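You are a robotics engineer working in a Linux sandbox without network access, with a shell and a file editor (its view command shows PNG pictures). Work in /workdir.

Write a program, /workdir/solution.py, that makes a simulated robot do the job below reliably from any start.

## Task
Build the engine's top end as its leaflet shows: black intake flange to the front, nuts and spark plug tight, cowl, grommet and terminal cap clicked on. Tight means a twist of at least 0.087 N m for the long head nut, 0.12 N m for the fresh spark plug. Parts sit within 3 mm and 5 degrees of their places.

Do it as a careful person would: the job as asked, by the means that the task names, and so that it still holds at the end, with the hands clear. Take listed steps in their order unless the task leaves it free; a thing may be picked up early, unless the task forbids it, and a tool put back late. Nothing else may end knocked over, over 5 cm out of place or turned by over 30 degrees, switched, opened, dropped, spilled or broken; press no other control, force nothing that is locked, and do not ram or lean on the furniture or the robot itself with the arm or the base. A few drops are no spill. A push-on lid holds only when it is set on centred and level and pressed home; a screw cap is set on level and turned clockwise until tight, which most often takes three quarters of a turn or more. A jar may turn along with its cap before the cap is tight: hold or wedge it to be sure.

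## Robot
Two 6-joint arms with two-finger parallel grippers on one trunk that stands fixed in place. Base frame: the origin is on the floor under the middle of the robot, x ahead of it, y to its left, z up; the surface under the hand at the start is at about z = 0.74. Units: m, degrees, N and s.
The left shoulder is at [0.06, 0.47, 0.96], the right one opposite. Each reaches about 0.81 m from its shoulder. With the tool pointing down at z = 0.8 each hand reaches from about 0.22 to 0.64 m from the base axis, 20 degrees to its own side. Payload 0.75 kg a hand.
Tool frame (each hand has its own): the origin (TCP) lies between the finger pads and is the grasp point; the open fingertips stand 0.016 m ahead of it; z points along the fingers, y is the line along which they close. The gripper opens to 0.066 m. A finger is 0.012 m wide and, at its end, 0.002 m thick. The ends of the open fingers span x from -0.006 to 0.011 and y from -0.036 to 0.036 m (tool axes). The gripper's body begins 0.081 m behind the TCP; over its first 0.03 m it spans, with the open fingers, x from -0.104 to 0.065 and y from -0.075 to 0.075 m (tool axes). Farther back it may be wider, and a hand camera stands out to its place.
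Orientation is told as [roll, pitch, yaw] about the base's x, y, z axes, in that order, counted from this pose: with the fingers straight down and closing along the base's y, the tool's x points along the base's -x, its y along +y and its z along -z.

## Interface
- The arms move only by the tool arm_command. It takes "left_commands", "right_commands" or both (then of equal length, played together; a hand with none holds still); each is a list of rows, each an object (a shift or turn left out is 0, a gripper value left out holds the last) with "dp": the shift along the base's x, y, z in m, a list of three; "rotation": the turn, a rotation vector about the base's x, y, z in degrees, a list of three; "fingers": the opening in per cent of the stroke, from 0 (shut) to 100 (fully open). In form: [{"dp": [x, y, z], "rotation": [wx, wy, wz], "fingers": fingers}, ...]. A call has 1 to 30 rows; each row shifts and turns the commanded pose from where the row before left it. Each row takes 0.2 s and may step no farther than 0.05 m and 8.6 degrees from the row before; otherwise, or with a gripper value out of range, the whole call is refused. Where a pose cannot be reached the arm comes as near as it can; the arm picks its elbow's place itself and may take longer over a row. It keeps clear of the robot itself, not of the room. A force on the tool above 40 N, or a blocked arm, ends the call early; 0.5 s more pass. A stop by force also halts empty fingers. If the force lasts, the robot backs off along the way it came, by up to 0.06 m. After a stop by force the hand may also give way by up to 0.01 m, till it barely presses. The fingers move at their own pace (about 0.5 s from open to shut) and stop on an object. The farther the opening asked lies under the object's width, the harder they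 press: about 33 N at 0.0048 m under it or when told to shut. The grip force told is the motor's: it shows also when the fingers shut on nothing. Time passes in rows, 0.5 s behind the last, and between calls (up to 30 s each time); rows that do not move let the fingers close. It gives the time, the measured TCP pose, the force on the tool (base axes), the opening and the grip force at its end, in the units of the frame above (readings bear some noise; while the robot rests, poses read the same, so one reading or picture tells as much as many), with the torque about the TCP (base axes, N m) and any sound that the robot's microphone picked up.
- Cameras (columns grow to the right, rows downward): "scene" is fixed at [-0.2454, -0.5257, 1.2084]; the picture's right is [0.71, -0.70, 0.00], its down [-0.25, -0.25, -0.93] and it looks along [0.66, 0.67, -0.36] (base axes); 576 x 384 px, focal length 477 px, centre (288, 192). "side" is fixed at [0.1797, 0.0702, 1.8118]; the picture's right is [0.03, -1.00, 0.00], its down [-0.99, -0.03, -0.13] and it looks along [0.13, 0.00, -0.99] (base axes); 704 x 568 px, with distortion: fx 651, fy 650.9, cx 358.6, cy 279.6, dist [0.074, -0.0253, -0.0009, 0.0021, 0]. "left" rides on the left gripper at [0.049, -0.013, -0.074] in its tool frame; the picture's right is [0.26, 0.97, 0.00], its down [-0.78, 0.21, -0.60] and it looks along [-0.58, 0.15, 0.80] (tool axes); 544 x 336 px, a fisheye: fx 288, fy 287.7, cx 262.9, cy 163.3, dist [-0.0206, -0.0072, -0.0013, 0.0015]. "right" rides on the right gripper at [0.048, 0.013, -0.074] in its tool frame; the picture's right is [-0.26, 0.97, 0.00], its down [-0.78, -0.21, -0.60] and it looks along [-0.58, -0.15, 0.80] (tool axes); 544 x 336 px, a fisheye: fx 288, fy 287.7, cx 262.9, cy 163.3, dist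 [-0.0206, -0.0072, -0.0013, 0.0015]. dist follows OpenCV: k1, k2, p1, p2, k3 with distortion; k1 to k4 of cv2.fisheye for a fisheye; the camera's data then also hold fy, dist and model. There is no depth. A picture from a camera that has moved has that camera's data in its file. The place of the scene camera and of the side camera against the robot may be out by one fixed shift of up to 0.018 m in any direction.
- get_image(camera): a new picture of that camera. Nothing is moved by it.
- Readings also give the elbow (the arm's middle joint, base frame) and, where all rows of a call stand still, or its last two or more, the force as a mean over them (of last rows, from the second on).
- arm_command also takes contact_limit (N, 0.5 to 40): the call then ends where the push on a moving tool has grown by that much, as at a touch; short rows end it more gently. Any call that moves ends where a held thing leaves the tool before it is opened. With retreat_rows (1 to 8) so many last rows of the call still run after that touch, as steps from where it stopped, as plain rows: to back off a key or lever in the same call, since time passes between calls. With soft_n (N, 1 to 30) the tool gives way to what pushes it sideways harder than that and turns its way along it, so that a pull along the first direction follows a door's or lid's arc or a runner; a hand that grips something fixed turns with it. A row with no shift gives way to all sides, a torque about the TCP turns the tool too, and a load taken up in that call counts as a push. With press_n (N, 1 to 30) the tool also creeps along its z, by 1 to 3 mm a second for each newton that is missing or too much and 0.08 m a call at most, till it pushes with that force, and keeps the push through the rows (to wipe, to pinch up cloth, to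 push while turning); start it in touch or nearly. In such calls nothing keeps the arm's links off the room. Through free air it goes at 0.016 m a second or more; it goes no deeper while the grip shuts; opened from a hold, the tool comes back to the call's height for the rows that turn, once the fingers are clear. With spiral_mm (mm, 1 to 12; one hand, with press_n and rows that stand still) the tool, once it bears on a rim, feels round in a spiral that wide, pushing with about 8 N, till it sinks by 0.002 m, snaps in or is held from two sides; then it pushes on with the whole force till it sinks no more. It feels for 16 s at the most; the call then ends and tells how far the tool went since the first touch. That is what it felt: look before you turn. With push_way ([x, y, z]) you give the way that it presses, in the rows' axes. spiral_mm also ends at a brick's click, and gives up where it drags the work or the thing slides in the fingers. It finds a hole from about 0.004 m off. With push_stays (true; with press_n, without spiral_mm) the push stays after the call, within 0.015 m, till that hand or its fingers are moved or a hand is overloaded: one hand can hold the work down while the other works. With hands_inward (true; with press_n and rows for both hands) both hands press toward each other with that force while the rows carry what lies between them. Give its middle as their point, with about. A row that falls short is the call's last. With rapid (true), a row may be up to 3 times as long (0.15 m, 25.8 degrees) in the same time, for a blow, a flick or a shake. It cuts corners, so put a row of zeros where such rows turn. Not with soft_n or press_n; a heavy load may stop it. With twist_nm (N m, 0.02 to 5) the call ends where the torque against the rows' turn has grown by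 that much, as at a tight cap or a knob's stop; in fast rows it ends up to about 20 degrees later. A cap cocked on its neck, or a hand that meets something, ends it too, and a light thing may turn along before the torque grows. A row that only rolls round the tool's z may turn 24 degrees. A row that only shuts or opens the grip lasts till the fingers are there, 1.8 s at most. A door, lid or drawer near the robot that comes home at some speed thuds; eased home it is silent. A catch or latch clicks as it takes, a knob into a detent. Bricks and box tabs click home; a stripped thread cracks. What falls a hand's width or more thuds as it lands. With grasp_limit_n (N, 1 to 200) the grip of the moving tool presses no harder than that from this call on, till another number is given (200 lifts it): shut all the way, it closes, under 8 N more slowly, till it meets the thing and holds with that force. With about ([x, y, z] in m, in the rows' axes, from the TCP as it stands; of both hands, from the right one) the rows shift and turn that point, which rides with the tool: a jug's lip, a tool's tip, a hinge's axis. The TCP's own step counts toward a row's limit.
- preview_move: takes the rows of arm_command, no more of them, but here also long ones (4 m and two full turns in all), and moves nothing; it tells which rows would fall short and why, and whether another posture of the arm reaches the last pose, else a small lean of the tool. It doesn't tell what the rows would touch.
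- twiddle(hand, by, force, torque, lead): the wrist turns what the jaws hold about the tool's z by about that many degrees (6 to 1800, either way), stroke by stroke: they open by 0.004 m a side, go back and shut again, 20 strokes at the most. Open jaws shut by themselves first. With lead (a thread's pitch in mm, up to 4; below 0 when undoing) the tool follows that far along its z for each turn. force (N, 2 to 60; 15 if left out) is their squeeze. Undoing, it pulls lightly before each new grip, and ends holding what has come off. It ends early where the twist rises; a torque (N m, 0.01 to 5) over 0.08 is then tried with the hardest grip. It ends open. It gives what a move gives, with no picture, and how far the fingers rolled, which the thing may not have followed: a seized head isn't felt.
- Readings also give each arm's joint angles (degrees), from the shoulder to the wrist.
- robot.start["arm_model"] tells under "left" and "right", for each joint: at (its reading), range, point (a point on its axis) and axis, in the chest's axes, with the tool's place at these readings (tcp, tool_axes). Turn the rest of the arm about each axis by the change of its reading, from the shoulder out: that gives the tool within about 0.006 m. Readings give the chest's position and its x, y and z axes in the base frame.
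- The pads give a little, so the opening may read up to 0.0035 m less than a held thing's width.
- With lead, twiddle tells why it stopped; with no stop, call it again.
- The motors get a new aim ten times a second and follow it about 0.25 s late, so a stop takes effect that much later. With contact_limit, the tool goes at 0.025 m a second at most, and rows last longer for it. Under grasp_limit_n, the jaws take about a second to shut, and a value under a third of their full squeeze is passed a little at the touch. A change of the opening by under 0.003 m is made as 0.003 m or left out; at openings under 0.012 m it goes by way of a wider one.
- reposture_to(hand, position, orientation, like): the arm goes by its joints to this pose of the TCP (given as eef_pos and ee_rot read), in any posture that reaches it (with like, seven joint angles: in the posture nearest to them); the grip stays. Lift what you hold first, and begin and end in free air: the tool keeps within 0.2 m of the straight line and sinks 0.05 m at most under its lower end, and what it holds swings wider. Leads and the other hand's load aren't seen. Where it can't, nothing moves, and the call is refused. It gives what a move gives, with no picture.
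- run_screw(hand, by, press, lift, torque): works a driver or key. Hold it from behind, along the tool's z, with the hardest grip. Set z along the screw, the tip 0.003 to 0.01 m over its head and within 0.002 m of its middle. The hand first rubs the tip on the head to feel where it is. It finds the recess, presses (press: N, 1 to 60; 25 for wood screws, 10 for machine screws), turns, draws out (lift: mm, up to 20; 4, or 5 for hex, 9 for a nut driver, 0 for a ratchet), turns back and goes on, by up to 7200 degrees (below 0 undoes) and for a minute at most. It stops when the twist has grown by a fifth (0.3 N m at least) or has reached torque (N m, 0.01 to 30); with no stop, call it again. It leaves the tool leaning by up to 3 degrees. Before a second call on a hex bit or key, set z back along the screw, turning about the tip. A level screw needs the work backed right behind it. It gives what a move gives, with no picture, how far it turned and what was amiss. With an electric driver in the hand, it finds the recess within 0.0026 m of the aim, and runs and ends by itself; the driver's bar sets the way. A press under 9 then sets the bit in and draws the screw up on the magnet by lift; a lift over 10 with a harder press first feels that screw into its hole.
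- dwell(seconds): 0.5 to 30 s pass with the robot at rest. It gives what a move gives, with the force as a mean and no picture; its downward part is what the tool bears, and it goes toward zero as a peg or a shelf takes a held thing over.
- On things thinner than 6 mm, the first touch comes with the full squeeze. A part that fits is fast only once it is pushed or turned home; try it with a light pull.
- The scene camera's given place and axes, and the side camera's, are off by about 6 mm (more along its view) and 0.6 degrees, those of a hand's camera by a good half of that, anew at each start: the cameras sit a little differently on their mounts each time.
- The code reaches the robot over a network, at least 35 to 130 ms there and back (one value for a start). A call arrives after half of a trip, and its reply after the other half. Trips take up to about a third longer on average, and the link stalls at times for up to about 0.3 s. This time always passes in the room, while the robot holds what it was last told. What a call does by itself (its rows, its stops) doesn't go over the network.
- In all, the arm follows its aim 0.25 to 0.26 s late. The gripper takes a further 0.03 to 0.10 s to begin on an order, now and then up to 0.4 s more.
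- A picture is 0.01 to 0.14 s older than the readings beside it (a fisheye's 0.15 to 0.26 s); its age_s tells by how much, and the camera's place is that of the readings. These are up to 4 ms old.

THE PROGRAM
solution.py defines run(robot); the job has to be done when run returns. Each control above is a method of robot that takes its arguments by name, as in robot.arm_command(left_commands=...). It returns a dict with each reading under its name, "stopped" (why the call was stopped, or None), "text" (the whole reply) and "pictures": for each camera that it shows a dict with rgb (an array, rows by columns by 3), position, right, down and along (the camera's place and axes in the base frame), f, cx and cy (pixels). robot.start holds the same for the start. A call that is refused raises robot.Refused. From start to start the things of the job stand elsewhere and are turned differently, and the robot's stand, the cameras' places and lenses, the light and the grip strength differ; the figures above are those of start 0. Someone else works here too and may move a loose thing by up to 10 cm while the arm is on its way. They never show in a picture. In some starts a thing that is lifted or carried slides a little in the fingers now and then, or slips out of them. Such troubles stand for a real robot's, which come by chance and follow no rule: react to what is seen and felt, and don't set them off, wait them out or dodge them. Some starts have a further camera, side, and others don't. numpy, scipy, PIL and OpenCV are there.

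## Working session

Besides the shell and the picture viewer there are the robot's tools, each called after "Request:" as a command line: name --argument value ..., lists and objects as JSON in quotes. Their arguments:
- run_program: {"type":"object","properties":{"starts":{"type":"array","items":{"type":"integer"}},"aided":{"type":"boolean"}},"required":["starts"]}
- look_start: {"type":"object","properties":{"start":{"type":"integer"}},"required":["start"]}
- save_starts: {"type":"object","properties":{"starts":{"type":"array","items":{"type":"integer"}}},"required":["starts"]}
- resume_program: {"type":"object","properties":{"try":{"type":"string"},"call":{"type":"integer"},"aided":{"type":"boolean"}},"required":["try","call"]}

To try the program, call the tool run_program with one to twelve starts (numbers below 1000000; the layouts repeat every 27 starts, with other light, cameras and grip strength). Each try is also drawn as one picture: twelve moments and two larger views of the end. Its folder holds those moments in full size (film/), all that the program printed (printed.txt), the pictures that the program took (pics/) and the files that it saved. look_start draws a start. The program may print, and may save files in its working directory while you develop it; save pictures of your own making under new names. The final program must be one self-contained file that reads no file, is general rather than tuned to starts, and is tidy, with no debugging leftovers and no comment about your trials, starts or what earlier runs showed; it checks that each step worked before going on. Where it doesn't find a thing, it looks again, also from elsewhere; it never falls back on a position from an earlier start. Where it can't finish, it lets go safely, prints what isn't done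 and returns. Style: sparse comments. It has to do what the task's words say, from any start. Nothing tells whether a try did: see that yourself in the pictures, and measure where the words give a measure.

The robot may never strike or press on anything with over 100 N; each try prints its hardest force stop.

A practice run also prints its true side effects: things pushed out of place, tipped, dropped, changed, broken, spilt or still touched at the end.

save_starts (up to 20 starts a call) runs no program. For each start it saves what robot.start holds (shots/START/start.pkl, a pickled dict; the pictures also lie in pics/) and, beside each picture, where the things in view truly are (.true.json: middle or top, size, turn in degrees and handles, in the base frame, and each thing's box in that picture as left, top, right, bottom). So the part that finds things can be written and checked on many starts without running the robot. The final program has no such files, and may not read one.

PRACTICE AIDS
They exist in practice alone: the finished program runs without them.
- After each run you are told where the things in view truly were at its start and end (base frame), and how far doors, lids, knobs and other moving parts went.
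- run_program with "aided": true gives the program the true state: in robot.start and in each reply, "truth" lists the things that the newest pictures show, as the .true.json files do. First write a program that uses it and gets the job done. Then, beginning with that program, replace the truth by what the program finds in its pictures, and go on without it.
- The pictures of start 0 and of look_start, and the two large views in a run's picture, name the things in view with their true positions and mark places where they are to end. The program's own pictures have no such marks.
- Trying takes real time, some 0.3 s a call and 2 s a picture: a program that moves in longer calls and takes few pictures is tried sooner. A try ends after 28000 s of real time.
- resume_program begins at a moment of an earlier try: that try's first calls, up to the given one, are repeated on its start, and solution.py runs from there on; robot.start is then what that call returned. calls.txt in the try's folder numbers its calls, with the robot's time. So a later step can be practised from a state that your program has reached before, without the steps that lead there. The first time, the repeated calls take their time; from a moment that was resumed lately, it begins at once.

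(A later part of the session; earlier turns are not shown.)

```bash
cd /workdir; cat w/src/a_geom.py w/src/b_solid.py w/src/c_parts.py
```

```text
"""Builds the top end of a small engine with two arms and their hand cameras.

Lengths are in mm. The world frame stands on the table under the cylinder's axis, x toward the leaflet.
"""
from functools import cached_property, lru_cache
from itertools import islice

import cv2
import numpy as np
from scipy.ndimage import maximum_filter
from scipy.optimize import least_squares
from scipy.spatial.transform import Rotation


class Trouble(Exception):
    """A step did not go as it should."""


class Missing(Trouble):
    """A part is nowhere to be seen."""


# ---------------------------------------------------------------- poses

def shift(x=0.0, y=0.0, z=0.0):
    T = np.eye(4)
    T[:3, 3] = x, y, z
    return T


def turn(axis, degrees):
    a = np.radians(degrees)
    T = np.zeros(np.shape(a) + (4, 4)) + np.eye(4)
    i, j = {'x': (1, 2), 'y': (2, 0), 'z': (0, 1)}[axis]
    T[..., i, i] = T[..., j, j] = np.cos(a)
    T[..., j, i] = np.sin(a)
    T[..., i, j] = -np.sin(a)
    return T


def inverse(T):
    return np.linalg.inv(T)


def carry(T, points):
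    return np.asarray(points) @ np.swapaxes(T[..., :3, :3], -1, -2) + (T[:3, 3] if T.ndim == 2 else T[..., None, :3, 3])


def nudged(T, d):
    """T turned about its own origin by d[:3] (degrees) and shifted by d[3:], both in the parent's axes."""
    out = T.copy()
    out[:3, :3] = cv2.Rodrigues(np.radians(np.array(d[:3], float)))[0] @ T[:3, :3]
    out[:3, 3] += d[3:]
    return out


def offset(A, B):
    """The nudge that takes B to A."""
    rotation = Rotation.from_matrix(A[..., :3, :3] @ np.swapaxes(B[..., :3, :3], -1, -2))
    return np.concatenate([rotation.as_rotvec(degrees=True), A[..., :3, 3] - B[..., :3, 3]], -1)


def norm(v):
    return np.sqrt(np.einsum('...i,...i->...', v, v))


def unit(v):
    return v / (norm(v)[..., None] + 1e-12)


def heading(v):
    return np.degrees(np.arctan2(v[..., 1], v[..., 0]))


def lean(T):
    """Angle between a pose's z and the upright."""
    return np.degrees(np.arccos(np.clip(T[..., 2, 2], -1, 1)))


def wrapped(degrees, period=360.0):
    return (degrees + period / 2) % period - period / 2


DOWN = turn('y', 180)


# ---------------------------------------------------------------- arm geometry, from the shoulder

UPPER_ARM, ELBOW_SET, FOREARM, HAND = 300.0, 59.55, 300.0, 199.72
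JOINT_LOW = np.array([-170, -95, 27, -165, 13, -168])
JOINT_HIGH = np.array([170, 66, 165, 165, 120, 168])


def links(q):
    """Poses of the elbow, the wrist and the tool."""
    q = np.moveaxis(np.asarray(q, float), -1, 0)
    elbow = turn('z', q[0]) @ turn('y', q[1]) @ shift(ELBOW_SET, 0, UPPER_ARM) @ turn('y', q[2])
    wrist = elbow @ shift(z=FOREARM) @ turn('z', q[3]) @ turn('y', q[4])
    return elbow, wrist, wrist @ turn('z', q[5]) @ shift(z=HAND)


def joints_for(T):
    """Joint angles for tool poses, elbow up and wrist bent forward; the arm is stretched where they are out of reach."""
    w = T[..., :3, 3] - HAND * T[..., :3, 2]
    upper, bend = np.hypot(UPPER_ARM, ELBOW_SET), np.arctan2(ELBOW_SET, UPPER_ARM)
    c = (norm(w) ** 2 - upper ** 2 - FOREARM ** 2) / (2 * upper * FOREARM)
    e = np.arccos(np.clip(c, -1, 1))
    q0 = heading(w)
    q1 = np.degrees(np.arctan2(norm(w[..., :2]), w[..., 2])
                    - np.arctan2(FOREARM * np.sin(e), upper + FOREARM * np.cos(e)) - bend)
    q2 = np.degrees(e + bend)
    M = turn('y', -q1 - q2) @ turn('z', -q0) @ T
    return np.stack([q0, q1, q2, heading(M[..., :2, 2]), lean(M),
                     np.degrees(np.arctan2(M[..., 2, 1], -M[..., 2, 0]))], -1)


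def joint_margin(q):
    return np.minimum(q - JOINT_LOW, JOINT_HIGH - q).min(-1)


def weight_torques(q):
    """Rough torque of the arm's own weight on each joint, N m."""
    q = np.asarray(q, float)
    elbow, wrist, tool = links(q)
    e, w = elbow[..., :3, 3], wrist[..., :3, 3]
    hand = (tool @ [-10, 0, -90, 1])[..., :3]
    masses = [(1, 0.8, 0.7 * e), (2, 0.75, 0.45 * e + 0.55 * w), (5, 0.75, hand)]
    joints = [(1, 0 * e, elbow[..., :3, 1]), (2, e, elbow[..., :3, 1]), (3, e, elbow[..., :3, 2]), (4, w, wrist[..., :3, 1])]
    out = np.zeros_like(q)
    for j, origin, axis in joints:
        for last, mass, centre in masses:
            if last >= j:
                arm = centre - origin
                out[..., j] += mass * 9.81e-3 * (arm[..., 0] * axis[..., 1] - arm[..., 1] * axis[..., 0])
    return out


# ---------------------------------------------------------------- solids

def circle(radius, x=0.0, y=0.0, count=None):
    count = count or int(np.clip(4 * round(radius * 0.5 + 2), 12, 40))
    a = np.arange(count) * 2 * np.pi / count
    return np.c_[x + radius * np.cos(a), y + radius * np.sin(a)]


def polygon(across_flats, count):
    a = (np.arange(count) + 0.5) * 2 * np.pi / count + np.pi / 2
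    return across_flats / 2 / np.cos(np.pi / count) * np.c_[np.cos(a), np.sin(a)]


def rectangle(length, width, radius=0.0, x=0.0, y=0.0):
    out = []
    for k, (sx, sy) in enumerate([(1, 1), (-1, 1), (-1, -1), (1, -1)]):
        a = np.radians(90 * k + np.linspace(0, 90, 5 if radius else 1))
        out.append(np.c_[x + sx * (length / 2 - radius) + radius * np.cos(a),
                         y + sy * (width / 2 - radius) + radius * np.sin(a)])
    return np.concatenate(out)


class Solid:
    """A convex outline drawn up from z0 to z1, with round holes.

    show picks the edges that a camera can rely on: t(op), b(ottom), s(ides), h(ole rims), c(reases).
    """

    def __init__(self, outline, z0, z1, top=None, holes=(), show='tbsh', place=np.eye(4), pitch=2.0):
        top = outline if top is None else top
        low, high = np.c_[outline, np.full(len(outline), z0)], np.c_[top, np.full(len(top), z1)]
        side = unit(np.cross(np.roll(low + high, -1, 0) - low - high, high - low))
        up = np.tile([0.0, 0, 1], (len(low), 1))
        self.place, self.holes, self.z0, self.z1 = place, list(holes), z0, z1
        self.back = inverse(place)
        self.normals = np.r_[side, up[:1], -up[:1]]
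        self.levels = np.r_[(side * low).sum(1), z1, -z0]
        self.corners = carry(place, np.r_[low, high])
        self.middle = np.r_[low, high].mean(0)
        self.radius = norm(np.r_[low, high] - self.middle).max()
        lines = []
        if 't' in show:
            lines.append((high, np.roll(high, -1, 0), up, side))
        if 'b' in show:
            lines.append((low, np.roll(low, -1, 0), -up, side))
        if 's' in show:
            lines.append((low, high, np.roll(side, 1, 0), side))
        for x, y, r in self.holes if 'h' in show else []:
            rim = circle(r, x, y)
            wall = unit(np.c_[[x, y] - (rim + np.roll(rim, -1, 0)) / 2, np.zeros(len(rim))])
            for z, face in (z1, 1.0), (z0, -1.0):
                ring = np.c_[rim, np.full(len(rim), z)]
                lines.append((ring, np.roll(ring, -1, 0), 0 * wall + [0, 0, face], wall))
        self.edges = np.zeros((0, 13))
        for a, b, first, second in lines:
            count = np.maximum(1, np.round(norm(b - a) / pitch)).astype(int)
            i = np.repeat(np.arange(len(a)), count)
            t = np.concatenate([(np.arange(n) + 0.5) / n for n in count])[:, None]
            crease = ('c' in show) & ((first * second).sum(1) < 0.8)
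            axes = [v[i] @ place[:3, :3].T for v in (unit(b - a), first, second)]
            self.edges = np.r_[self.edges, np.c_[carry(place, a[i] + t * (b - a)[i]), *axes, crease[i]]]

    def hides(self, points, eye, grow=-0.2):
        P, eye = carry(self.back, points), carry(self.back, eye)
        way = unit(eye - P)
        along = np.maximum(((self.middle - P) * way).sum(1), 0)
        near = np.flatnonzero(norm(P + along[:, None] * way - self.middle) < self.radius + max(grow, 0) * 2)
        out = np.zeros(len(P), bool)
        if len(near):
            P, way = P[near], way[near]
            rate = way @ self.normals.T + 1e-9
            t = (self.levels + grow - P @ self.normals.T) / rate
            enter = np.maximum(np.where(rate < 0, t, -1e9).max(1), 0)
            leave = np.where(rate > 0, t, 1e9).min(1)
            hit = (enter < leave) & (leave < norm(eye - P))
            for x, y, r in self.holes:
                ends = [norm((P + s[:, None] * way)[:, :2] - [x, y]) for s in (enter, np.maximum(leave, enter))]
                hit &= np.maximum(*ends) > r - grow
            out[near] = hit
        return out


def rod(radius, z0, z1, top_radius=None, x=0.0, y=0.0, **options):
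    low = circle(radius, x, y)
    return Solid(low, z0, z1, circle(top_radius or radius, x, y, len(low)), **options)


class Shape:
    def __init__(self, *solids, margin=-0.2):
        self.solids, self.margin = solids, margin
        self.edges = np.concatenate([s.edges for s in solids])
        self.corners = np.concatenate([s.corners for s in solids])

    def facing(self, eye):
        """Which edge points lie on an outline, or on a crease that faces the eye."""
        look = eye - self.edges[:, :3]
        a, b = (look * self.edges[:, 6:9]).sum(1) > 0, (look * self.edges[:, 9:12]).sum(1) > 0
        return np.flatnonzero((a != b) | (a & (self.edges[:, 12] > 0)))

    def hides(self, points, eye):
        out = np.zeros(len(points), bool)
        for solid in self.solids:
            out |= solid.hides(points, eye, self.margin)
        return out


class Wires(Shape):
    """Bare lines, each given by its ends and its number of points."""

    def __init__(self, lines):
        self.solids = ()
        self.edges = np.array([np.r_[a + (b - a) * (i + 0.5) / n, unit(b - a), 0, 0, 1, 0, 0, -1, 1]
                               for a, b, n in lines for i in range(n)])


class Frame:
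    """A pose that pictures may refine, in a parent frame or in the world, and the shape that rides on it."""

    def __init__(self, local, shape=None, parent=None):
        self.local, self.shape, self.parent = local.copy(), shape, parent

    @property
    def pose(self):
        return self.local if self.parent is None else self.parent.pose @ self.local

    def chain(self):
        return [self] + (self.parent.chain() if self.parent else [])


def hidden(body, points, eye):
    back = inverse(body.pose)
    return body.shape.hides(carry(back, points), carry(back, eye))


# ---------------------------------------------------------------- the hand and the engine

LENS_RIM = 1.02
TIP = np.array([3.0, 0.0, 16.75])
WIDE = 66.0


def finger_solids(gap, show=''):
    """Each finger is a wedge under a thick root; its pad leans in toward the tip."""
    out = []
    for s in (1, -1):
        def section(x0, x1, y0, y1):
            return rectangle(x1 - x0, y1 - y0, x=(x0 + x1) / 2, y=s * (gap + y0 + y1) / 2)
        waist = section(-23.6, 15.2, 5.3, 25.2)
        out.append(Solid(waist, -52, 0, section(-4.75, 4.7, 0.1, 2.8), show=show, place=shift(*TIP)))
        out.append(Solid(section(-31, 27, 7, 30), -72, -52, waist, show='', place=shift(*TIP)))
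    return out


def finger_lines(gap):
    """The edges of the fingers that their own camera sees."""
    def pad(x, slope, back):
        return [x + slope * back, gap / 2 + 0.07 + 0.101 * back, -back]

    def flank(back):
        return [4.69 + 0.2026 * back, gap / 2 + 2.79 + 0.431 * back, -back]
    lines = [(pad(-4.76, -0.362, 2), pad(-4.76, -0.362, 58), 22), (flank(2), flank(50), 22),
             (pad(-2.8, 0, 0), pad(2.7, 0, 0), 8), (pad(6.1, 0, 71.8), pad(17.1, 0, 71.8), 6),
             (pad(-4.91, 0.2026, 28), pad(-4.91, 0.2026, 58), 10), (pad(5.36, -0.364, 28), pad(5.36, -0.364, 50), 8)]
    return Wires([(TIP + np.multiply(a, [1, s, 1]), TIP + np.multiply(b, [1, s, 1]), n) for a, b, n in lines for s in (1, -1)])


STUDS = 20.0 * np.array([(1, 1), (-1, 1), (-1, -1), (1, -1)])
DECK, PISTON_TOP, STUD_TOP = 81.85, 109.95, 156.9
CRANK = shift(z=46) @ turn('y', 90)
CRANKCASE = Shape(
    Solid(rectangle(111.3, 131.4, x=9.8), 0.7, 5, pitch=4),
    Solid(rectangle(56.4, 60.4, 6), DECK - 8, DECK, holes=[(0, 0, 18.45)], show='thc'),
    Solid(rectangle(62, 62), 5, DECK - 6, show=''),
    Solid(rectangle(44, 96), 5, 14, show=''),
    rod(16.78, DECK - 8, PISTON_TOP, show='tsc'),
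    rod(42, 28, 61, place=CRANK, show=''), rod(18, -44, -28, place=CRANK, show=''), rod(7, -60, -44, place=CRANK, show=''),
    *[rod(2.57, DECK, STUD_TOP - 1.4, x=x, y=y, show='s', pitch=2.5) for x, y in STUDS],
    *[rod(2.75, STUD_TOP - 1.4, STUD_TOP, 1.6, x=x, y=y, pitch=0.4) for x, y in STUDS],
    *[rod(4.75, 5, 9.7, x=9.8 + 46.15 * a, y=56 * b, pitch=4) for a in (1, -1) for b in (1, -1)])


# ---------------------------------------------------------------- the parts

def tool_pose(point, azimuth, tilt, roll=0.0):
    """The tool at a point, leaning by tilt from straight down so that it points along the azimuth."""
    return shift(*point) @ turn('z', azimuth) @ turn('y', -np.asarray(tilt)) @ turn('z', roll) @ DOWN


def grips(point, width, azimuths=(0,), bite=5.0, tilts=range(-60, 61, 6), dislike=0):
    """Ways to hold a part at a point that lies bite behind the fingertips: pose of the tool, width and cost."""
    return [(tool_pose(point, azimuth, tilt) @ shift(*[0, 0, bite] - TIP), width, dislike + abs(tilt) * (0.3 if tilt > 0 else 0.45))
            for azimuth in azimuths for tilt in tilts]


def pinches(width, azimuth, dislike):
    """Ways to take a thin part off a surface, with the fingertips' lower corner on that surface."""
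    out = []
    for tilt in range(-42, 43, 6):
        side, inset = np.copysign(1, tilt), min(4.7, 33 / (abs(tilt) + 0.1) - 0.3)
        tool = tool_pose((-side * inset, 0, 0.4), 0, tilt) @ shift(*-TIP - [side * 4.7, 0, 0])
        out.append((turn('z', azimuth) @ tool, width, dislike + 1.5 * abs(tilt)))
    return out


def stud_holes(radius):
    return [(x, y, radius) for x, y in STUDS]


class Kind:
    """A sort of thing, in a frame at the middle of its foot.

    It looks the same when turned by period (0: round) or, if it flips, upside down. It may stand at any of the levels,
    or lie with its axis at the height lies. sure is the share of its edges that has to show.
    """

    def __init__(self, name, period, *solids, tint, sure, count=1, squeeze=200, ways=(), flips=False, lies=None, levels=(0,)):
        self.name, self.period, self.squeeze, self.flips, self.lies = name, period, squeeze, flips, lies
        self.tint, self.sure, self.count = np.array(tint), sure, count
        self.shape = Shape(*solids)
        self.height, self.radius = float(self.shape.corners[:, 2].max()), float(norm(self.shape.corners[:, :2]).max())
        if ways:
            self.tools, self.widths, self.costs = map(np.array, zip(*ways))
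        self.twins = self.turns = turn('z', np.arange(0, 360, period or 15))
        if flips:
            self.twins = np.r_[self.turns, shift(z=self.height) @ turn('x', 180) @ self.turns]
        yaws = np.arange(0, period or 1, min(20, 300 / self.radius))
        self.rests = [shift(z=z) @ turn('z', yaw) for z in levels for yaw in yaws]
        if lies:
            self.rests += [self.lying(yaw) for yaw in range(0, 180 if flips else 360, 12)]

    def lying(self, yaw):
        return shift(z=self.lies) @ turn('z', yaw) @ turn('y', 90) @ turn('z', 30) @ shift(z=-self.height / 2)


STEEP = range(-108, 109, 6)
RIB = 15.0
BORE = [(0, 0, 17.13)] + stud_holes(3.47)
INTAKE = shift(z=24) @ turn('y', -90)

BASE_GASKET = Kind(
    'base gasket', 180,
    Solid(rectangle(55.8, 59.8, 6), 0, 1.5, holes=[(0, 0, 19.1)] + stud_holes(3.75)),
    ways=grips((0, 0, 0.7), 60, bite=8, dislike=4) + grips((0, 0, 0.7), 56, [90], 8) + pinches(60, 0, 30) + pinches(56, 90, 30),
    squeeze=6, levels=(0, RIB), tint=(0, -0.5, -0.1), sure=0.6)
BARREL = Kind(
    'barrel', 360,
    Solid(rectangle(58.1, 64, 7.5), 1.9, 47.8, holes=BORE, show='tbsc'),
    Solid(rectangle(53.8, 53.8, 5.9), 47.8, 48, holes=BORE, show='thc'),
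    Solid(rectangle(21.6, 27.3, 3), 29, 34.2, place=INTAKE, show='ts'), rod(5.5, 34.2, 34.3, place=INTAKE, show='t'),
    ways=grips((0, 0, 42), 58, [90, 270], 4) + grips((0, 24, 41), 16, [0, 180], 6, dislike=15)
    + grips((0, -24, 41), 16, [0, 180], 6, dislike=15),
    tint=(-0.15, -0.03, 0.09), sure=0.52)
COPPER_GASKET = Kind(
    'copper gasket', 180,
    Solid(rectangle(53.9, 53.9, 6), 0, 1, holes=[(0, 0, 17.6)] + stud_holes(3.75)),
    ways=grips((0, 0, 0.5), 54, [0, 90], 8) + pinches(54, 0, 30) + pinches(54, 90, 30),
    squeeze=6, levels=(0, RIB), tint=(-0.2, 0.25, -0.17), sure=0.6)
HEAD = Kind(
    'head', 180,
    Solid(rectangle(58, 64, 7.2), 2.2, 13.8, holes=stud_holes(3.62), show='tbshc'), Solid(rectangle(54, 54, 6), 0, 2.2, show=''),
    rod(11.3, 13.8, 27.2, show='ts'), rod(8, 27.2, 27.25, holes=[(0, 0, 7.07)], show='hc'),
    ways=grips((0, 0, 22.5), 22, range(0, 180, 15), 4), tint=(-0.15, -0.04, 0.11), sure=0.5)
WASHER = Kind(
    'washer', 0,
    rod(6.95, 0, 1.6, holes=[(0, 0, 3.46)], show='tbhc', pitch=1),
    ways=grips((0, 0, 0.8), 14, bite=4) + pinches(14, 0, 15),
    count=4, squeeze=12, flips=True, levels=(0, 6, RIB), tint=(0, -0.03, 0.13), sure=0.62)
WASHER.rests += [shift(z=10.5) @ turn('z', yaw) @ turn('x', 42) for yaw in range(0, 360, 90)]
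NUT = Kind(
    'nut', 60,
    Solid(polygon(10, 6), 0, 16, holes=[(0, 0, 2.97)], show='tbshc', pitch=1),
    ways=grips((0, 0, 11), 10, bite=3, tilts=STEEP) + grips((0, 0, 11), 11.5, [30], 3, STEEP, dislike=10),
    count=4, flips=True, lies=5.0, tint=(-0.25, 0.08, -0.35), sure=0.4)
PLUG = Kind(
    'spark plug', 60,
    rod(6.65, 0, 7.85, show='bs'), rod(8.95, 7.85, 11.9, show='bs'), Solid(polygon(18.9, 6), 11.9, 19, show='tbsc'),
    rod(7.35, 19, 25.8, 5.3, show='s'), rod(5.3, 25.8, 36.9, show='ts'), rod(2.85, 39, 45.1, show='ts'),
    ways=grips((0, 0, 16.5), 19, bite=3, tilts=STEEP) + grips((0, 0, 16.5), 21.8, [30], 3, STEEP, dislike=15)
    + grips((0, 0, 32), 10.6, [0, 30], 4, STEEP, dislike=25),
    lies=9.5, levels=(0, 4.7), tint=(-0.1, 0, 0.07), sure=0.44)
COWL = Kind(
    'cowl', 180,
    Solid(rectangle(64.8, 70.9, 9.1), 0, 32.7, holes=[(0, 0, 14.7)], show='tbs'), rod(18.8, 32.7, 43, holes=[(0, 0, 14.7)], show='tshc'),
    *[Solid(rectangle(43.5, 3, y=y), 32.6, 32.7, show='t') for y in (-30.1, -24.05, 24.05, 30.1)],
    ways=grips((0, 0, 39.5), 37.6, range(0, 180, 15), 3), tint=(-0.9, 0.84, 0.2), sure=0.5)
GROMMET = Kind(
    'grommet', 0,
    rod(20.9, 6.6, 13.4, holes=[(0, 0, 11.7)], show='tbs'), rod(20.9, 13.4, 15, 18.3, holes=[(0, 0, 11.7)], show='th'),
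    rod(14.5, 0, 6.6, holes=[(0, 0, 11.8)], show='bsh'),
    ways=grips((0, 0, 11), 41.8, bite=2.5), squeeze=10, tint=(-1.05, 0, 0.08), sure=0.55)
CAP = Kind(
    'terminal cap', 0,
    rod(8.7, 0, 30, show='bs'), rod(8.7, 30, 32.5, 6.4, show='tbs'), rod(8, 0, 0.1, holes=[(0, 0, 6)], show='hc'),
    ways=grips((0, 0, 23), 17.4, bite=4, tilts=STEEP), lies=8.7, tint=(-0.45, 0.42, -0.45), sure=0.6)

RACK_RIBS, RAIL_RIBS = (-66, -22, 22, 66), (-60, -30, 30, 60)
RACK = Kind(
    'washer rack', 180,
    Solid(rectangle(24, 160), 0, 6, show='tsc'), *[Solid(rectangle(24, 8.4, y=y), 6, RIB, show='tsc') for y in RACK_RIBS],
    tint=(-0.2, 0.1, -0.09), sure=0.46)
RAILS = Kind(
    'gasket rails', 180,
    Solid(rectangle(40, 160), 0, 6, show='tsc'), *[Solid(rectangle(40, 8, y=y), 6, RIB, show='tsc') for y in RAIL_RIBS],
    tint=(-0.2, 0.1, -0.12), sure=0.36)
BLOCK = Kind('plug block', 90, Solid(rectangle(34, 34), 0, 15.6, show='tbsc'), tint=(-0.4, 0.13, -0.14), sure=0.55)

KINDS = BARREL, COWL, BASE_GASKET, COPPER_GASKET, HEAD, GROMMET, RAILS, RACK, BLOCK, CAP, PLUG, NUT, WASHER
SHARES_GROUND = {RAILS: (BASE_GASKET, COPPER_GASKET), BASE_GASKET: (RAILS,), COPPER_GASKET: (RAILS,), PLUG: (BLOCK,), WASHER: (RACK, RAILS)}


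class Part(Frame):
    def __init__(self, kind, pose):
        super().__init__(pose, kind.shape)
        self.kind, self.mounted, self.staged, self.doubted = kind, False, False, False

    @property
    def middle(self):
        return carry(self.pose, [0, 0, self.kind.height / 2])

    @property
    def foot(self):
        return self.pose[2, 3]


class Seat:
    """Where a part goes. On the way down it has to pass gates, each from an upper height of its foot to a lower."""

    def __init__(self, kind, z, gates, clear=STUD_TOP, xy=(0, 0), drop=0.0, lead=None):
        self.kind, self.pose, self.gates, self.clear, self.drop, self.lead = kind, shift(*xy, z), gates, clear, drop, lead
        self.z, self.part, self.done, self.clicks = z, None, False, 0


def seats():
    head, plate, plug_top = DECK + 50.5, DECK + 64.5, 198.0
    crosswise = STUDS[[0, 2, 1, 3]]
    return [Seat(BASE_GASKET, DECK, [(STUD_TOP, 150)], drop=7.5),
            Seat(BARREL, DECK + 1.5, [(STUD_TOP, 148), (PISTON_TOP, 103)]),
            Seat(COPPER_GASKET, DECK + 49.5, [(STUD_TOP, 149)], drop=10),
            Seat(HEAD, head, [(STUD_TOP, 149)]),
            *[Seat(WASHER, plate, [(STUD_TOP, 152)], xy=xy, drop=5.7) for xy in crosswise],
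            *[Seat(NUT, plate + 1.6, [(STUD_TOP, 152)], xy=xy, drop=6.4, lead=1.0) for xy in crosswise],
            Seat(PLUG, 152.8, [(161.7, 155)], clear=165, drop=5, lead=1.25),
            Seat(COWL, 136.2, [(146.5, 141)], clear=plug_top, drop=1),
            Seat(GROMMET, 174, [(179.2, 176)], clear=plug_top, drop=2),
            Seat(CAP, 182, [(plug_top, 191)], clear=plug_top, drop=1.7)]
```

```bash
cd /workdir; cat w/src/d_vision.py w/src/e_arm.py
```

```text
# ---------------------------------------------------------------- pictures

def sample(image, uv):
    uv = uv.astype(np.float32)
    return cv2.remap(image, uv[..., 0], uv[..., 1], cv2.INTER_CUBIC, borderMode=cv2.BORDER_REPLICATE)


class View:
    """A hand camera's picture, with the frames of the hand and the camera when it was taken."""
    BINS, PAD = 8, 70

    def __init__(self, picture, hand, mount, gap):
        self.rgb = np.ascontiguousarray(picture['rgb'])
        self.focal = np.array([picture['f'], picture.get('fy', picture['f'])])
        self.centre = np.array([picture['cx'], picture['cy']])
        self.bend = np.r_[np.asarray(picture['dist'])[3::-1], 1.0]
        self.size = np.array(self.rgb.shape[1::-1])
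        self.hand, self.gap = Frame(hand), gap
        self.camera = Frame(mount, parent=self.hand)
        self.tone = cv2.GaussianBlur(np.sqrt(self.rgb.astype(np.float32) + 8) * 16, (0, 0), 0.6)
        self.clear = self.clear_of_fingers()

    @property
    def eye(self):
        return self.camera.pose[:3, 3]

    def project(self, points):
        X = carry(inverse(self.camera.pose), points)
        r = norm(X[..., :2]) + 1e-9
        angle = np.arctan2(r, X[..., 2])
        return X[..., :2] * (angle * np.polyval(self.bend, np.minimum(angle, 1.4) ** 2) / r)[..., None] * self.focal + self.centre

    def ray(self, uv):
        x = (np.asarray(uv, float) - self.centre) / self.focal
        angle = r = norm(x)[..., None] + 1e-9
        for _ in range(5):
            angle = r / np.polyval(self.bend, angle ** 2)
        return np.concatenate([x / r * np.sin(angle), np.cos(angle)], -1) @ self.camera.pose[:3, :3].T

    def on_level(self, uv, z):
        way = self.ray(uv)
        return self.eye + way * (z - self.eye[2]) / np.minimum(way[..., 2:], -1e-3)

    @cached_property
    def tints(self):
        """Brightness, redness and blueness of each pixel as logarithms, counted from those of the table."""
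        rgb = np.log(cv2.GaussianBlur(self.rgb.astype(np.float32), (0, 0), 0.8) + 6)
        v, u = np.nonzero(self.clear[::6, ::6])
        x, y, _ = self.on_level(6 * np.c_[u, v], 0).T
        table = (np.abs(x + 30) < 180) & (np.abs(y - 30) < 330)
        r, g, b = np.moveaxis(rgb - np.median(rgb[6 * v, 6 * u][table | (table.sum() < 80)], 0), -1, 0)
        return np.stack([g, r - g, b - g], -1)

    @cached_property
    def bare(self):
        """Where the picture shows the bare table: wide, smooth patches of its colour."""
        tone = cv2.GaussianBlur(self.tone, (0, 0), 0.9)
        slope = norm(np.concatenate([cv2.Sobel(tone, -1, 1, 0), cv2.Sobel(tone, -1, 0, 1)], -1)) / 8
        light, red, blue = np.moveaxis(self.tints, -1, 0)
        smooth = self.clear & (slope < max(2.2, 3 * np.median(slope[self.clear])))
        smooth &= (np.abs(red) < 0.2) & (np.abs(blue) < 0.25) & (light > -0.9)
        smooth = cv2.morphologyEx(smooth.astype(np.uint8), cv2.MORPH_OPEN, np.ones((5, 5), np.uint8))
        labels = cv2.connectedComponents(smooth, connectivity=4)[1]
        area = np.bincount(labels.ravel())
        table = (area > 1500) & (np.abs(np.bincount(labels.ravel(), (blue - red).ravel())) < 0.12 * area)
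        return cv2.dilate(table[labels] * smooth, np.ones((3, 3), np.uint8)) > 0

    def clear_of_fingers(self):
        mask = np.zeros(self.size[::-1], np.uint8)
        for solid in finger_solids(self.gap):
            a, b = solid.corners[:, None], solid.corners[None]
            points = np.concatenate([(a + t * (b - a)).reshape(-1, 3) for t in (0, 0.25, 0.5)])
            uv = self.project(carry(self.hand.pose, points))
            cv2.fillConvexPoly(mask, cv2.convexHull(np.round(uv).astype(np.int32)), 1)
        mask = cv2.dilate(mask, np.ones((5, 5), np.uint8))
        v, u = np.indices(mask.shape)
        mask[norm((np.stack([u, v], -1) - self.centre) / self.focal) > LENS_RIM] = 1
        mask[:3] = mask[-3:] = mask[:, :3] = mask[:, -3:] = 1
        return mask == 0

    def at(self, image, uv):
        i = np.clip(np.round(uv).astype(int), 0, self.size - 1)
        return image[i[..., 1], i[..., 0]]

    def shows(self, uv):
        return self.at(self.clear, uv)

    def outline(self, body, blockers=()):
        """The body's edge points that this camera should see, as rows of point and tangent in the body's frame."""
        T = body.pose
        edges = body.shape.edges[body.shape.facing(carry(inverse(T), self.eye))]
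        edges = edges[self.shows(self.project(carry(T, edges[:, :3])))]
        for other in [body] + [b for b in blockers if b is not body]:
            back = inverse(other.pose)
            edges = edges[~other.shape.hides(carry(back @ T, edges[:, :3]), carry(back, self.eye))]
        return edges[:, :6]

    def across(self, T, edges):
        """World points, their pixels, the edges' normals in the picture and the pixel shift along these per mm."""
        P, tangent = carry(T, edges[:, :3]), edges[:, 3:6] @ T[:3, :3].T
        side = unit(np.cross(P - self.eye, tangent))
        uv, ahead, aside = self.project(np.stack([P, P + 0.1 * tangent, P + 0.1 * side]))
        normal = unit(ahead - uv)[:, ::-1] * [1, -1]
        return P, uv, normal, side * ((aside - uv) * normal).sum(1)[:, None] / 0.1

    def find_edges(self, uv, normal, reach):
        """Distance along each normal to the likeliest edge, and how much that edge counts."""
        steps = np.arange(-reach - 1, reach + 1.01, 0.5)
        line = uv[:, None] + steps[:, None] * normal[:, None]
        tangent = (normal[:, ::-1] * [1, -1])[:, None]
        a, b, c = (sample(self.tone, line + k * tangent) for k in (-1, 0, 1))
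        mean = (a + b + c) / 3
        G = norm(mean[:, 2:] - mean[:, :-2])
        straight = G[:, 1:-1] > 0.9 * norm(c - a)[:, 2:-2]
        peak = (G[:, 1:-1] >= G[:, 2:]) & (G[:, 1:-1] >= G[:, :-2]) & straight
        merit = peak * np.sqrt(G[:, 1:-1]) * np.exp(-0.5 * (steps[2:-2] / (0.8 * reach)) ** 2)
        rows, i = np.arange(len(uv)), merit.argmax(1) + 1
        before, top, after = G[rows, i - 1], G[rows, i], G[rows, i + 1]
        distance = steps[i + 1] + np.clip(0.25 * (before - after) / (before - 2 * top + after - 1e-9), -0.5, 0.5)
        return distance, (merit.max(1) > 0) * np.clip((top - 3) / 10, 0, 1)

    @cached_property
    def maps(self):
        """For each edge direction, how near every pixel is to such an edge, in per cent."""
        gx, gy = cv2.Sobel(self.tone, -1, 1, 0) / 8, cv2.Sobel(self.tone, -1, 0, 1) / 8
        xx, yy, xy = (gx * gx).sum(2), (gy * gy).sum(2), (gx * gy).sum(2)
        strength, angle = np.sqrt(xx + yy), 0.5 * np.arctan2(2 * xy, xx - yy)
        v, u = np.indices(strength.shape)
        here, step = np.stack([u, v], -1), np.stack([np.cos(angle), np.sin(angle)], -1)
        ridge = (strength >= sample(strength, here + step)) & (strength >= sample(strength, here - step))
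        edge = ridge * np.clip((strength - 2.5) / 7, 0, 1) * self.clear
        maps = []
        for k in range(self.BINS):
            match = edge * np.clip(3 * np.cos(2 * angle - 2 * np.pi * k / self.BINS) - 1.6, 0, 1)
            near = cv2.GaussianBlur(cv2.dilate(match.astype(np.float32), np.ones((2, 2), np.uint8), anchor=(0, 0)), (0, 0), 0.9)
            maps.append(np.pad(100 * np.where(self.clear, near, 0.15), self.PAD, constant_values=15))
        return np.array(maps).astype(np.uint8)

    def matches(self, T, edges, shifts):
        """How well an outline matches the picture at each of these shifts, in pixels."""
        _, uv, normal, _ = self.across(T, edges[::len(edges) // 160 + 1])
        k = np.round(np.arctan2(normal[:, 1], normal[:, 0]) / np.pi * self.BINS).astype(int) % self.BINS
        u, v = (np.clip(np.floor(uv).astype(int), 0, self.size - 1) + self.PAD).T
        du, dv = np.moveaxis(np.clip(np.round(shifts).astype(int), -self.PAD, self.PAD), -1, 0)
        _, rows, columns = self.maps.shape
        return self.maps.ravel()[((k * rows + v) * columns + u) + (dv * columns + du)[..., None]].mean(-1) / 100


def square_grid(reach, step=1.0):
    steps = step * np.arange(-int(reach / step), int(reach / step) + 1)
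    return np.stack(np.meshgrid(steps, steps, indexing='ij'), -1)


def refine(pairs, free, blockers=(), reaches=(4, 3, 2, 1.5, 1.5)):
    """Moves the free frames till, for each pair of a view and a body, the body's edges lie on the picture's.

    free maps a frame to (expected pose, spread of its six nudges). Gives the share of each body's edge
    points that each view confirms, with their number, and the information that the pictures hold.
    """
    frames = list(free)
    bodies = list(dict.fromkeys([body for _, body in pairs] + list(blockers)))
    support = {}
    for step, reach in enumerate(reaches):
        if step % 2 == 0:
            outlines = {(view, body): view.outline(body, bodies) for view, body in pairs}
        H, g = np.zeros((6 * len(frames),) * 2), np.zeros(6 * len(frames))
        for (view, body), edges in outlines.items():
            support[view, body] = 0.0, len(edges)
            if len(edges) < 4:
                continue
            P, uv, normal, slope = view.across(body.pose, edges)
            distance, trust = view.find_edges(uv, normal, reach)
            J = np.zeros((len(P), len(g)))
            for i, frame in enumerate(frames):
                sign = (frame in body.chain()) - (frame in view.camera.chain())
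                if sign:
                    axes = frame.parent.pose[:3, :3] if frame.parent else np.eye(3)
                    J[:, 6 * i:6 * i + 6] = sign * np.c_[np.radians(np.cross(P - frame.pose[:3, 3], slope)) @ axes, slope @ axes]
            weight = trust / (1 + (distance / (0.3 * reach)) ** 2) / (0.4 * reach) ** 2
            H += J.T @ (J * weight[:, None])
            g += J.T @ (weight * distance)
            support[view, body] = np.mean((trust > 0.15) & (np.abs(distance) < 0.8)), len(edges)
        if frames:
            prior = np.concatenate([np.asarray(free[f][1], float) ** -2 for f in frames])
            drift = np.concatenate([offset(f.local, free[f][0]) for f in frames])
            d = np.linalg.solve(H + np.diag(prior), g - prior * drift)
            for i, frame in enumerate(frames):
                frame.local = nudged(frame.local, d[6 * i:6 * i + 6])
    return support, H


def spread(degrees, mm):
    return np.r_[np.broadcast_to(degrees, 3), np.broadcast_to(mm, 3)]


def share(support):
    shares, counts = np.array(list(support.values())).T
    return shares @ counts / max(counts.sum(), 1)


# ---------------------------------------------------------------- the arms

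class Calibration:
    """Takes joint readings to the true pose of the fingers, learned from pictures of the engine."""
    SPREAD = np.r_[0.3, 0.3, 4, 60, 60, 4, 0.01, 3, 3, 3, 3, 3, 0.02, 0.15, 0.15, 0.8, 0.8, 0.02, 0.3, 0.3, 0.3, 0.6, 0.6, 0.6]

    def __init__(self, shoulder):
        self.shoulder, self.values, self.sights = shoulder, np.zeros(24), []

    def terms(self, values):
        return nudged(self.shoulder, values[:6]), values[6:12], values[12:18], nudged(np.eye(4), values[18:])

    def hand(self, q, values=None, torques=None):
        base, zero, flex, tool = self.terms(self.values if values is None else values)
        return base @ links(q + zero + flex * (weight_torques(q) if torques is None else torques))[2] @ tool

    def joints(self, T):
        base, zero, flex, tool = self.terms(self.values)
        q = joints_for(inverse(base) @ T @ inverse(tool)) - zero
        return q - flex * weight_torques(q)

    def learn(self, q, T, information):
        slack = np.linalg.inv(information + np.diag(spread(10, 50.0) ** -2)) + np.diag(spread(0.1, 0.4) ** 2)
        self.sights.append((q, T, np.linalg.inv(np.linalg.cholesky(slack))))
        Q, seen, weights = map(np.array, zip(*self.sights))
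        torques = weight_torques(Q)

        def misfit(values):
            miss = np.einsum('nij,nj->ni', weights, offset(seen, self.hand(Q, values, torques)))
            miss *= (1 + (miss ** 2).sum(1, keepdims=True) / 40) ** -0.25
            return np.r_[miss.ravel(), values / self.SPREAD]
        self.values = least_squares(misfit, self.values, x_scale=self.SPREAD, max_nfev=12).x


class Arm:
    """One arm. Its joints trail their command by a sag and a band of friction, which every move allows for."""
    GIVE = np.array([0.3, 0.28, 0.45, 1.3, 1.2, 1.5])
    LEAST = np.array([0.2, 0.15, 0.15, 0, 0, 0])

    def __init__(self, rig, side):
        self.rig, self.side = rig, side
        s = 1 if side == 'left' else -1
        self.shoulder = shift(60, s * 470, 960)
        self.parked = joints_for(inverse(self.shoulder) @ tool_pose((330, s * 370, 1040), -s * 20, 3))
        self.calibration = Calibration(shift(-500, 0, -740) @ self.shoulder)
        self.mount = inverse(self.shoulder @ links(self.q)[2]) @ camera_pose(rig.robot.start['pictures'][side])
        self.command, self.bias, self.drift = self.q, np.zeros(6), np.eye(4)
        self.held, self.held_gap, self.slipped = None, 0.0, False

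    def reading(self, name):
        return np.array(self.rig.reply[f'{self.side}_{name}'], float)

    @property
    def q(self):
        T = np.eye(4)
        T[:3, :3] = Rotation.from_euler('xyz', self.reading('ee_rot'), degrees=True).as_matrix()
        return joints_for(inverse(self.shoulder) @ shift(*self.reading('eef_pos') * 1000) @ T @ DOWN)

    @property
    def hand(self):
        return self.drift @ self.calibration.hand(self.q)

    @property
    def pose(self):
        """Lets the arm stand as the parent frame of what it holds."""
        return self.hand

    def joints(self, T):
        return self.calibration.joints(inverse(self.drift) @ T)

    @property
    def gap(self):
        return float(self.reading('finger_gap')) * 1000

    @property
    def base(self):
        return self.calibration.terms(self.calibration.values)[0]

    def reach(self, T):
        q = self.joints(T)
        if joint_margin(q).min() < -6:
            raise Trouble(f'the {self.side} arm cannot reach that far')
        return q

    def jacobian(self, q, point):
        """How a point of the hand moves for a degree of each joint."""
        points = carry(self.calibration.hand(q + 0.01 * np.eye(7, 6)), [point])[:, 0]
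        return (points[:6] - points[6]).T / 0.01

    def finished(self, reply, command):
        """False where the robot stopped early."""
        self.command = self.q if reply['stopped'] else np.array(command, float)
        if self.held and (self.gap < 0.4 * self.held_gap or 'left the tool' in str(reply['stopped'])):
            self.slipped = True
            raise Trouble(f'the {self.held.kind.name} slipped from the fingers')
        return not reply['stopped']

    def order(self, command):
        """Commands the joints outright. Rows add up their errors; this does not."""
        T = self.shoulder @ links(command)[2]
        like = np.insert(command * ([-1, 1, 1, -1, 1, -1] if self.side == 'left' else 1), 2, 0)
        angles = Rotation.from_matrix((T @ DOWN)[:3, :3]).as_euler('xyz', degrees=True)
        try:
            reply = self.rig.call('reposture_to', hand=self.side, position=list(T[:3, 3] / 1000), orientation=list(angles), like=list(like))
        except Trouble as trouble:
            log('REFUSED', trouble, command.round())
            return self.play([command])
        return self.finished(reply, command)

    def play(self, steps, **options):
        """Plays joint commands as rows; a plain number among them sets the fingers' gap."""
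        rows, last = [], self.command
        for step in steps:
            if np.ndim(step):
                d = offset(links(step)[2], links(last)[2])
                count = int(max(norm(d[:3]) / 8.5, norm(d[3:]) / 48)) + 1
                rows += [dict(dp=list(d[3:] / 1000 / count), rotation=list(d[:3] / count))] * count
                last = step
            else:
                rows.append(dict(fingers=float(np.clip(step / WIDE * 100, 0, 100))))
        return all(self.finished(self.rig.call('arm_command', **{self.side + '_commands': rows[i:i + 30]}, **options), last)
                   for i in range(0, len(rows), 30))

    def command_for(self, q, start):
        """The command that takes the joints from start to q."""
        load, way = weight_torques(q), np.clip((q - start) / 0.15, -1, 1)
        sag = np.array([0, 0.12 + 0.138 * load[1], 0.46, 0.9 * load[3], 0.07, 0])
        band = np.array([0.12, 0.2 + 0.09 * load[1], 0.46, 0.22, 0.26, 0.2])
        return q - sag + way * band - self.bias

    def move(self, q):
        if not self.order(self.command_for(q, self.q)):
            raise Trouble(f'the {self.side} arm was stopped on its way')

    def follow(self, path, **options):
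        """Moves the joints through these readings in one sweep, with gaps among them as in play."""
        last, steps = self.q, []
        for step in path:
            steps.append(self.command_for(step, last) if np.ndim(step) else step)
            last = step if np.ndim(step) else last
        return self.play(steps, **options)

    @property
    def point(self):
        """The point of the hand whose place matters most."""
        return self.held.local[:3, 3] if self.held else TIP

    def miss(self, T):
        return carry(self.hand, self.point) - carry(T, self.point)

    def step(self, T, learn=0.0):
        """One short move to T. The coarse big joints stay put where the others can make up for them."""
        q = self.reach(T)
        idle, J = np.abs(self.q - q) < self.LEAST, self.jacobian(q, self.point) * [[1], [1], [0.4]]
        change, free = (self.q - q) * idle, J * ~idle
        q = q + change - np.linalg.solve(free.T @ free + 0.4 * np.eye(6), free.T @ J @ change)
        self.move(q)
        self.bias = np.clip(self.bias + learn * ~idle * (self.q - q), -0.5, 0.5)

    def steer(self, T):
        """Goes straight to T, after a first short step that takes up the slack of the joints."""
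        start = self.hand
        d = offset(T, start)
        length = max(norm(d[3:]), 2 * norm(d[:3]))
        for part in [2.5 / length] * bool(length > 7) + list(np.linspace(0, 1, int(length / 30) + 2)[1:]):
            self.step(nudged(start, d * part))

    def hover(self, T, tolerance=0.6, tries=5):
        """Comes down to T in free air, again and again till it knows how the joints trail on that way."""
        for k in range(tries):
            self.step(shift(z=6) @ T)
            self.step(T, learn=1 / (k + 1.6))
            miss = self.miss(T)
            if norm(miss[:2]) < tolerance and abs(miss[2]) < 2.5 * tolerance:
                break

    def fingers(self, gap, force=None):
        self.play([gap, gap], **({} if force is None else dict(grasp_limit_n=force)))

    def shove(self, point, force):
        """Adds this force at a point of the hand to what the soft joints press with."""
        return self.play([self.command + self.GIVE * np.degrees(force @ self.jacobian(self.q, point)) / 1000])

    def relax(self):
        """Stops pressing on whatever the hand touches."""
        self.move(self.q)

    def trust(self, view):
        """Takes the hand's pose as it was found in a picture."""
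        self.drift = view.hand.local @ inverse(self.calibration.hand(view.q))

    def look(self):
        self.rig.rest()
        picture = self.rig.call('get_image', camera=self.side)['pictures'][self.side]
        view = View(picture, self.hand, self.mount, self.gap)
        view.arm, view.q = self, self.q
        return view


def camera_pose(picture):
    T = shift(*np.array(picture['position']) * 1000)
    T[:3, :3] = Rotation.from_matrix(np.c_[picture['right'], picture['down'], picture['along']]).as_matrix()
    return T


class Rig:
    def __init__(self, robot):
        self.robot, self.reply, self.still, self.clicks = robot, dict(robot.start), False, 0
        self.left, self.right = self.arms = Arm(self, 'left'), Arm(self, 'right')

    def call(self, name, **arguments):
        try:
            reply = getattr(self.robot, name)(**arguments)
        except self.robot.Refused as refusal:
            raise Trouble(f'the robot refused: {refusal}') from refusal
        self.reply.update({k: v for k, v in reply.items() if k != 'pictures'})
        self.still = name in ('dwell', 'get_image')
        self.clicks += any('snap' in line or 'click' in line for line in reply['text'].splitlines() if line.startswith('heard'))
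        return reply

    def rest(self):
        """Pictures come late, so the arms have to stand for a moment first."""
        if not self.still:
            self.call('dwell', seconds=0.5)

    def other(self, arm):
        return self.right if arm is self.left else self.left
```

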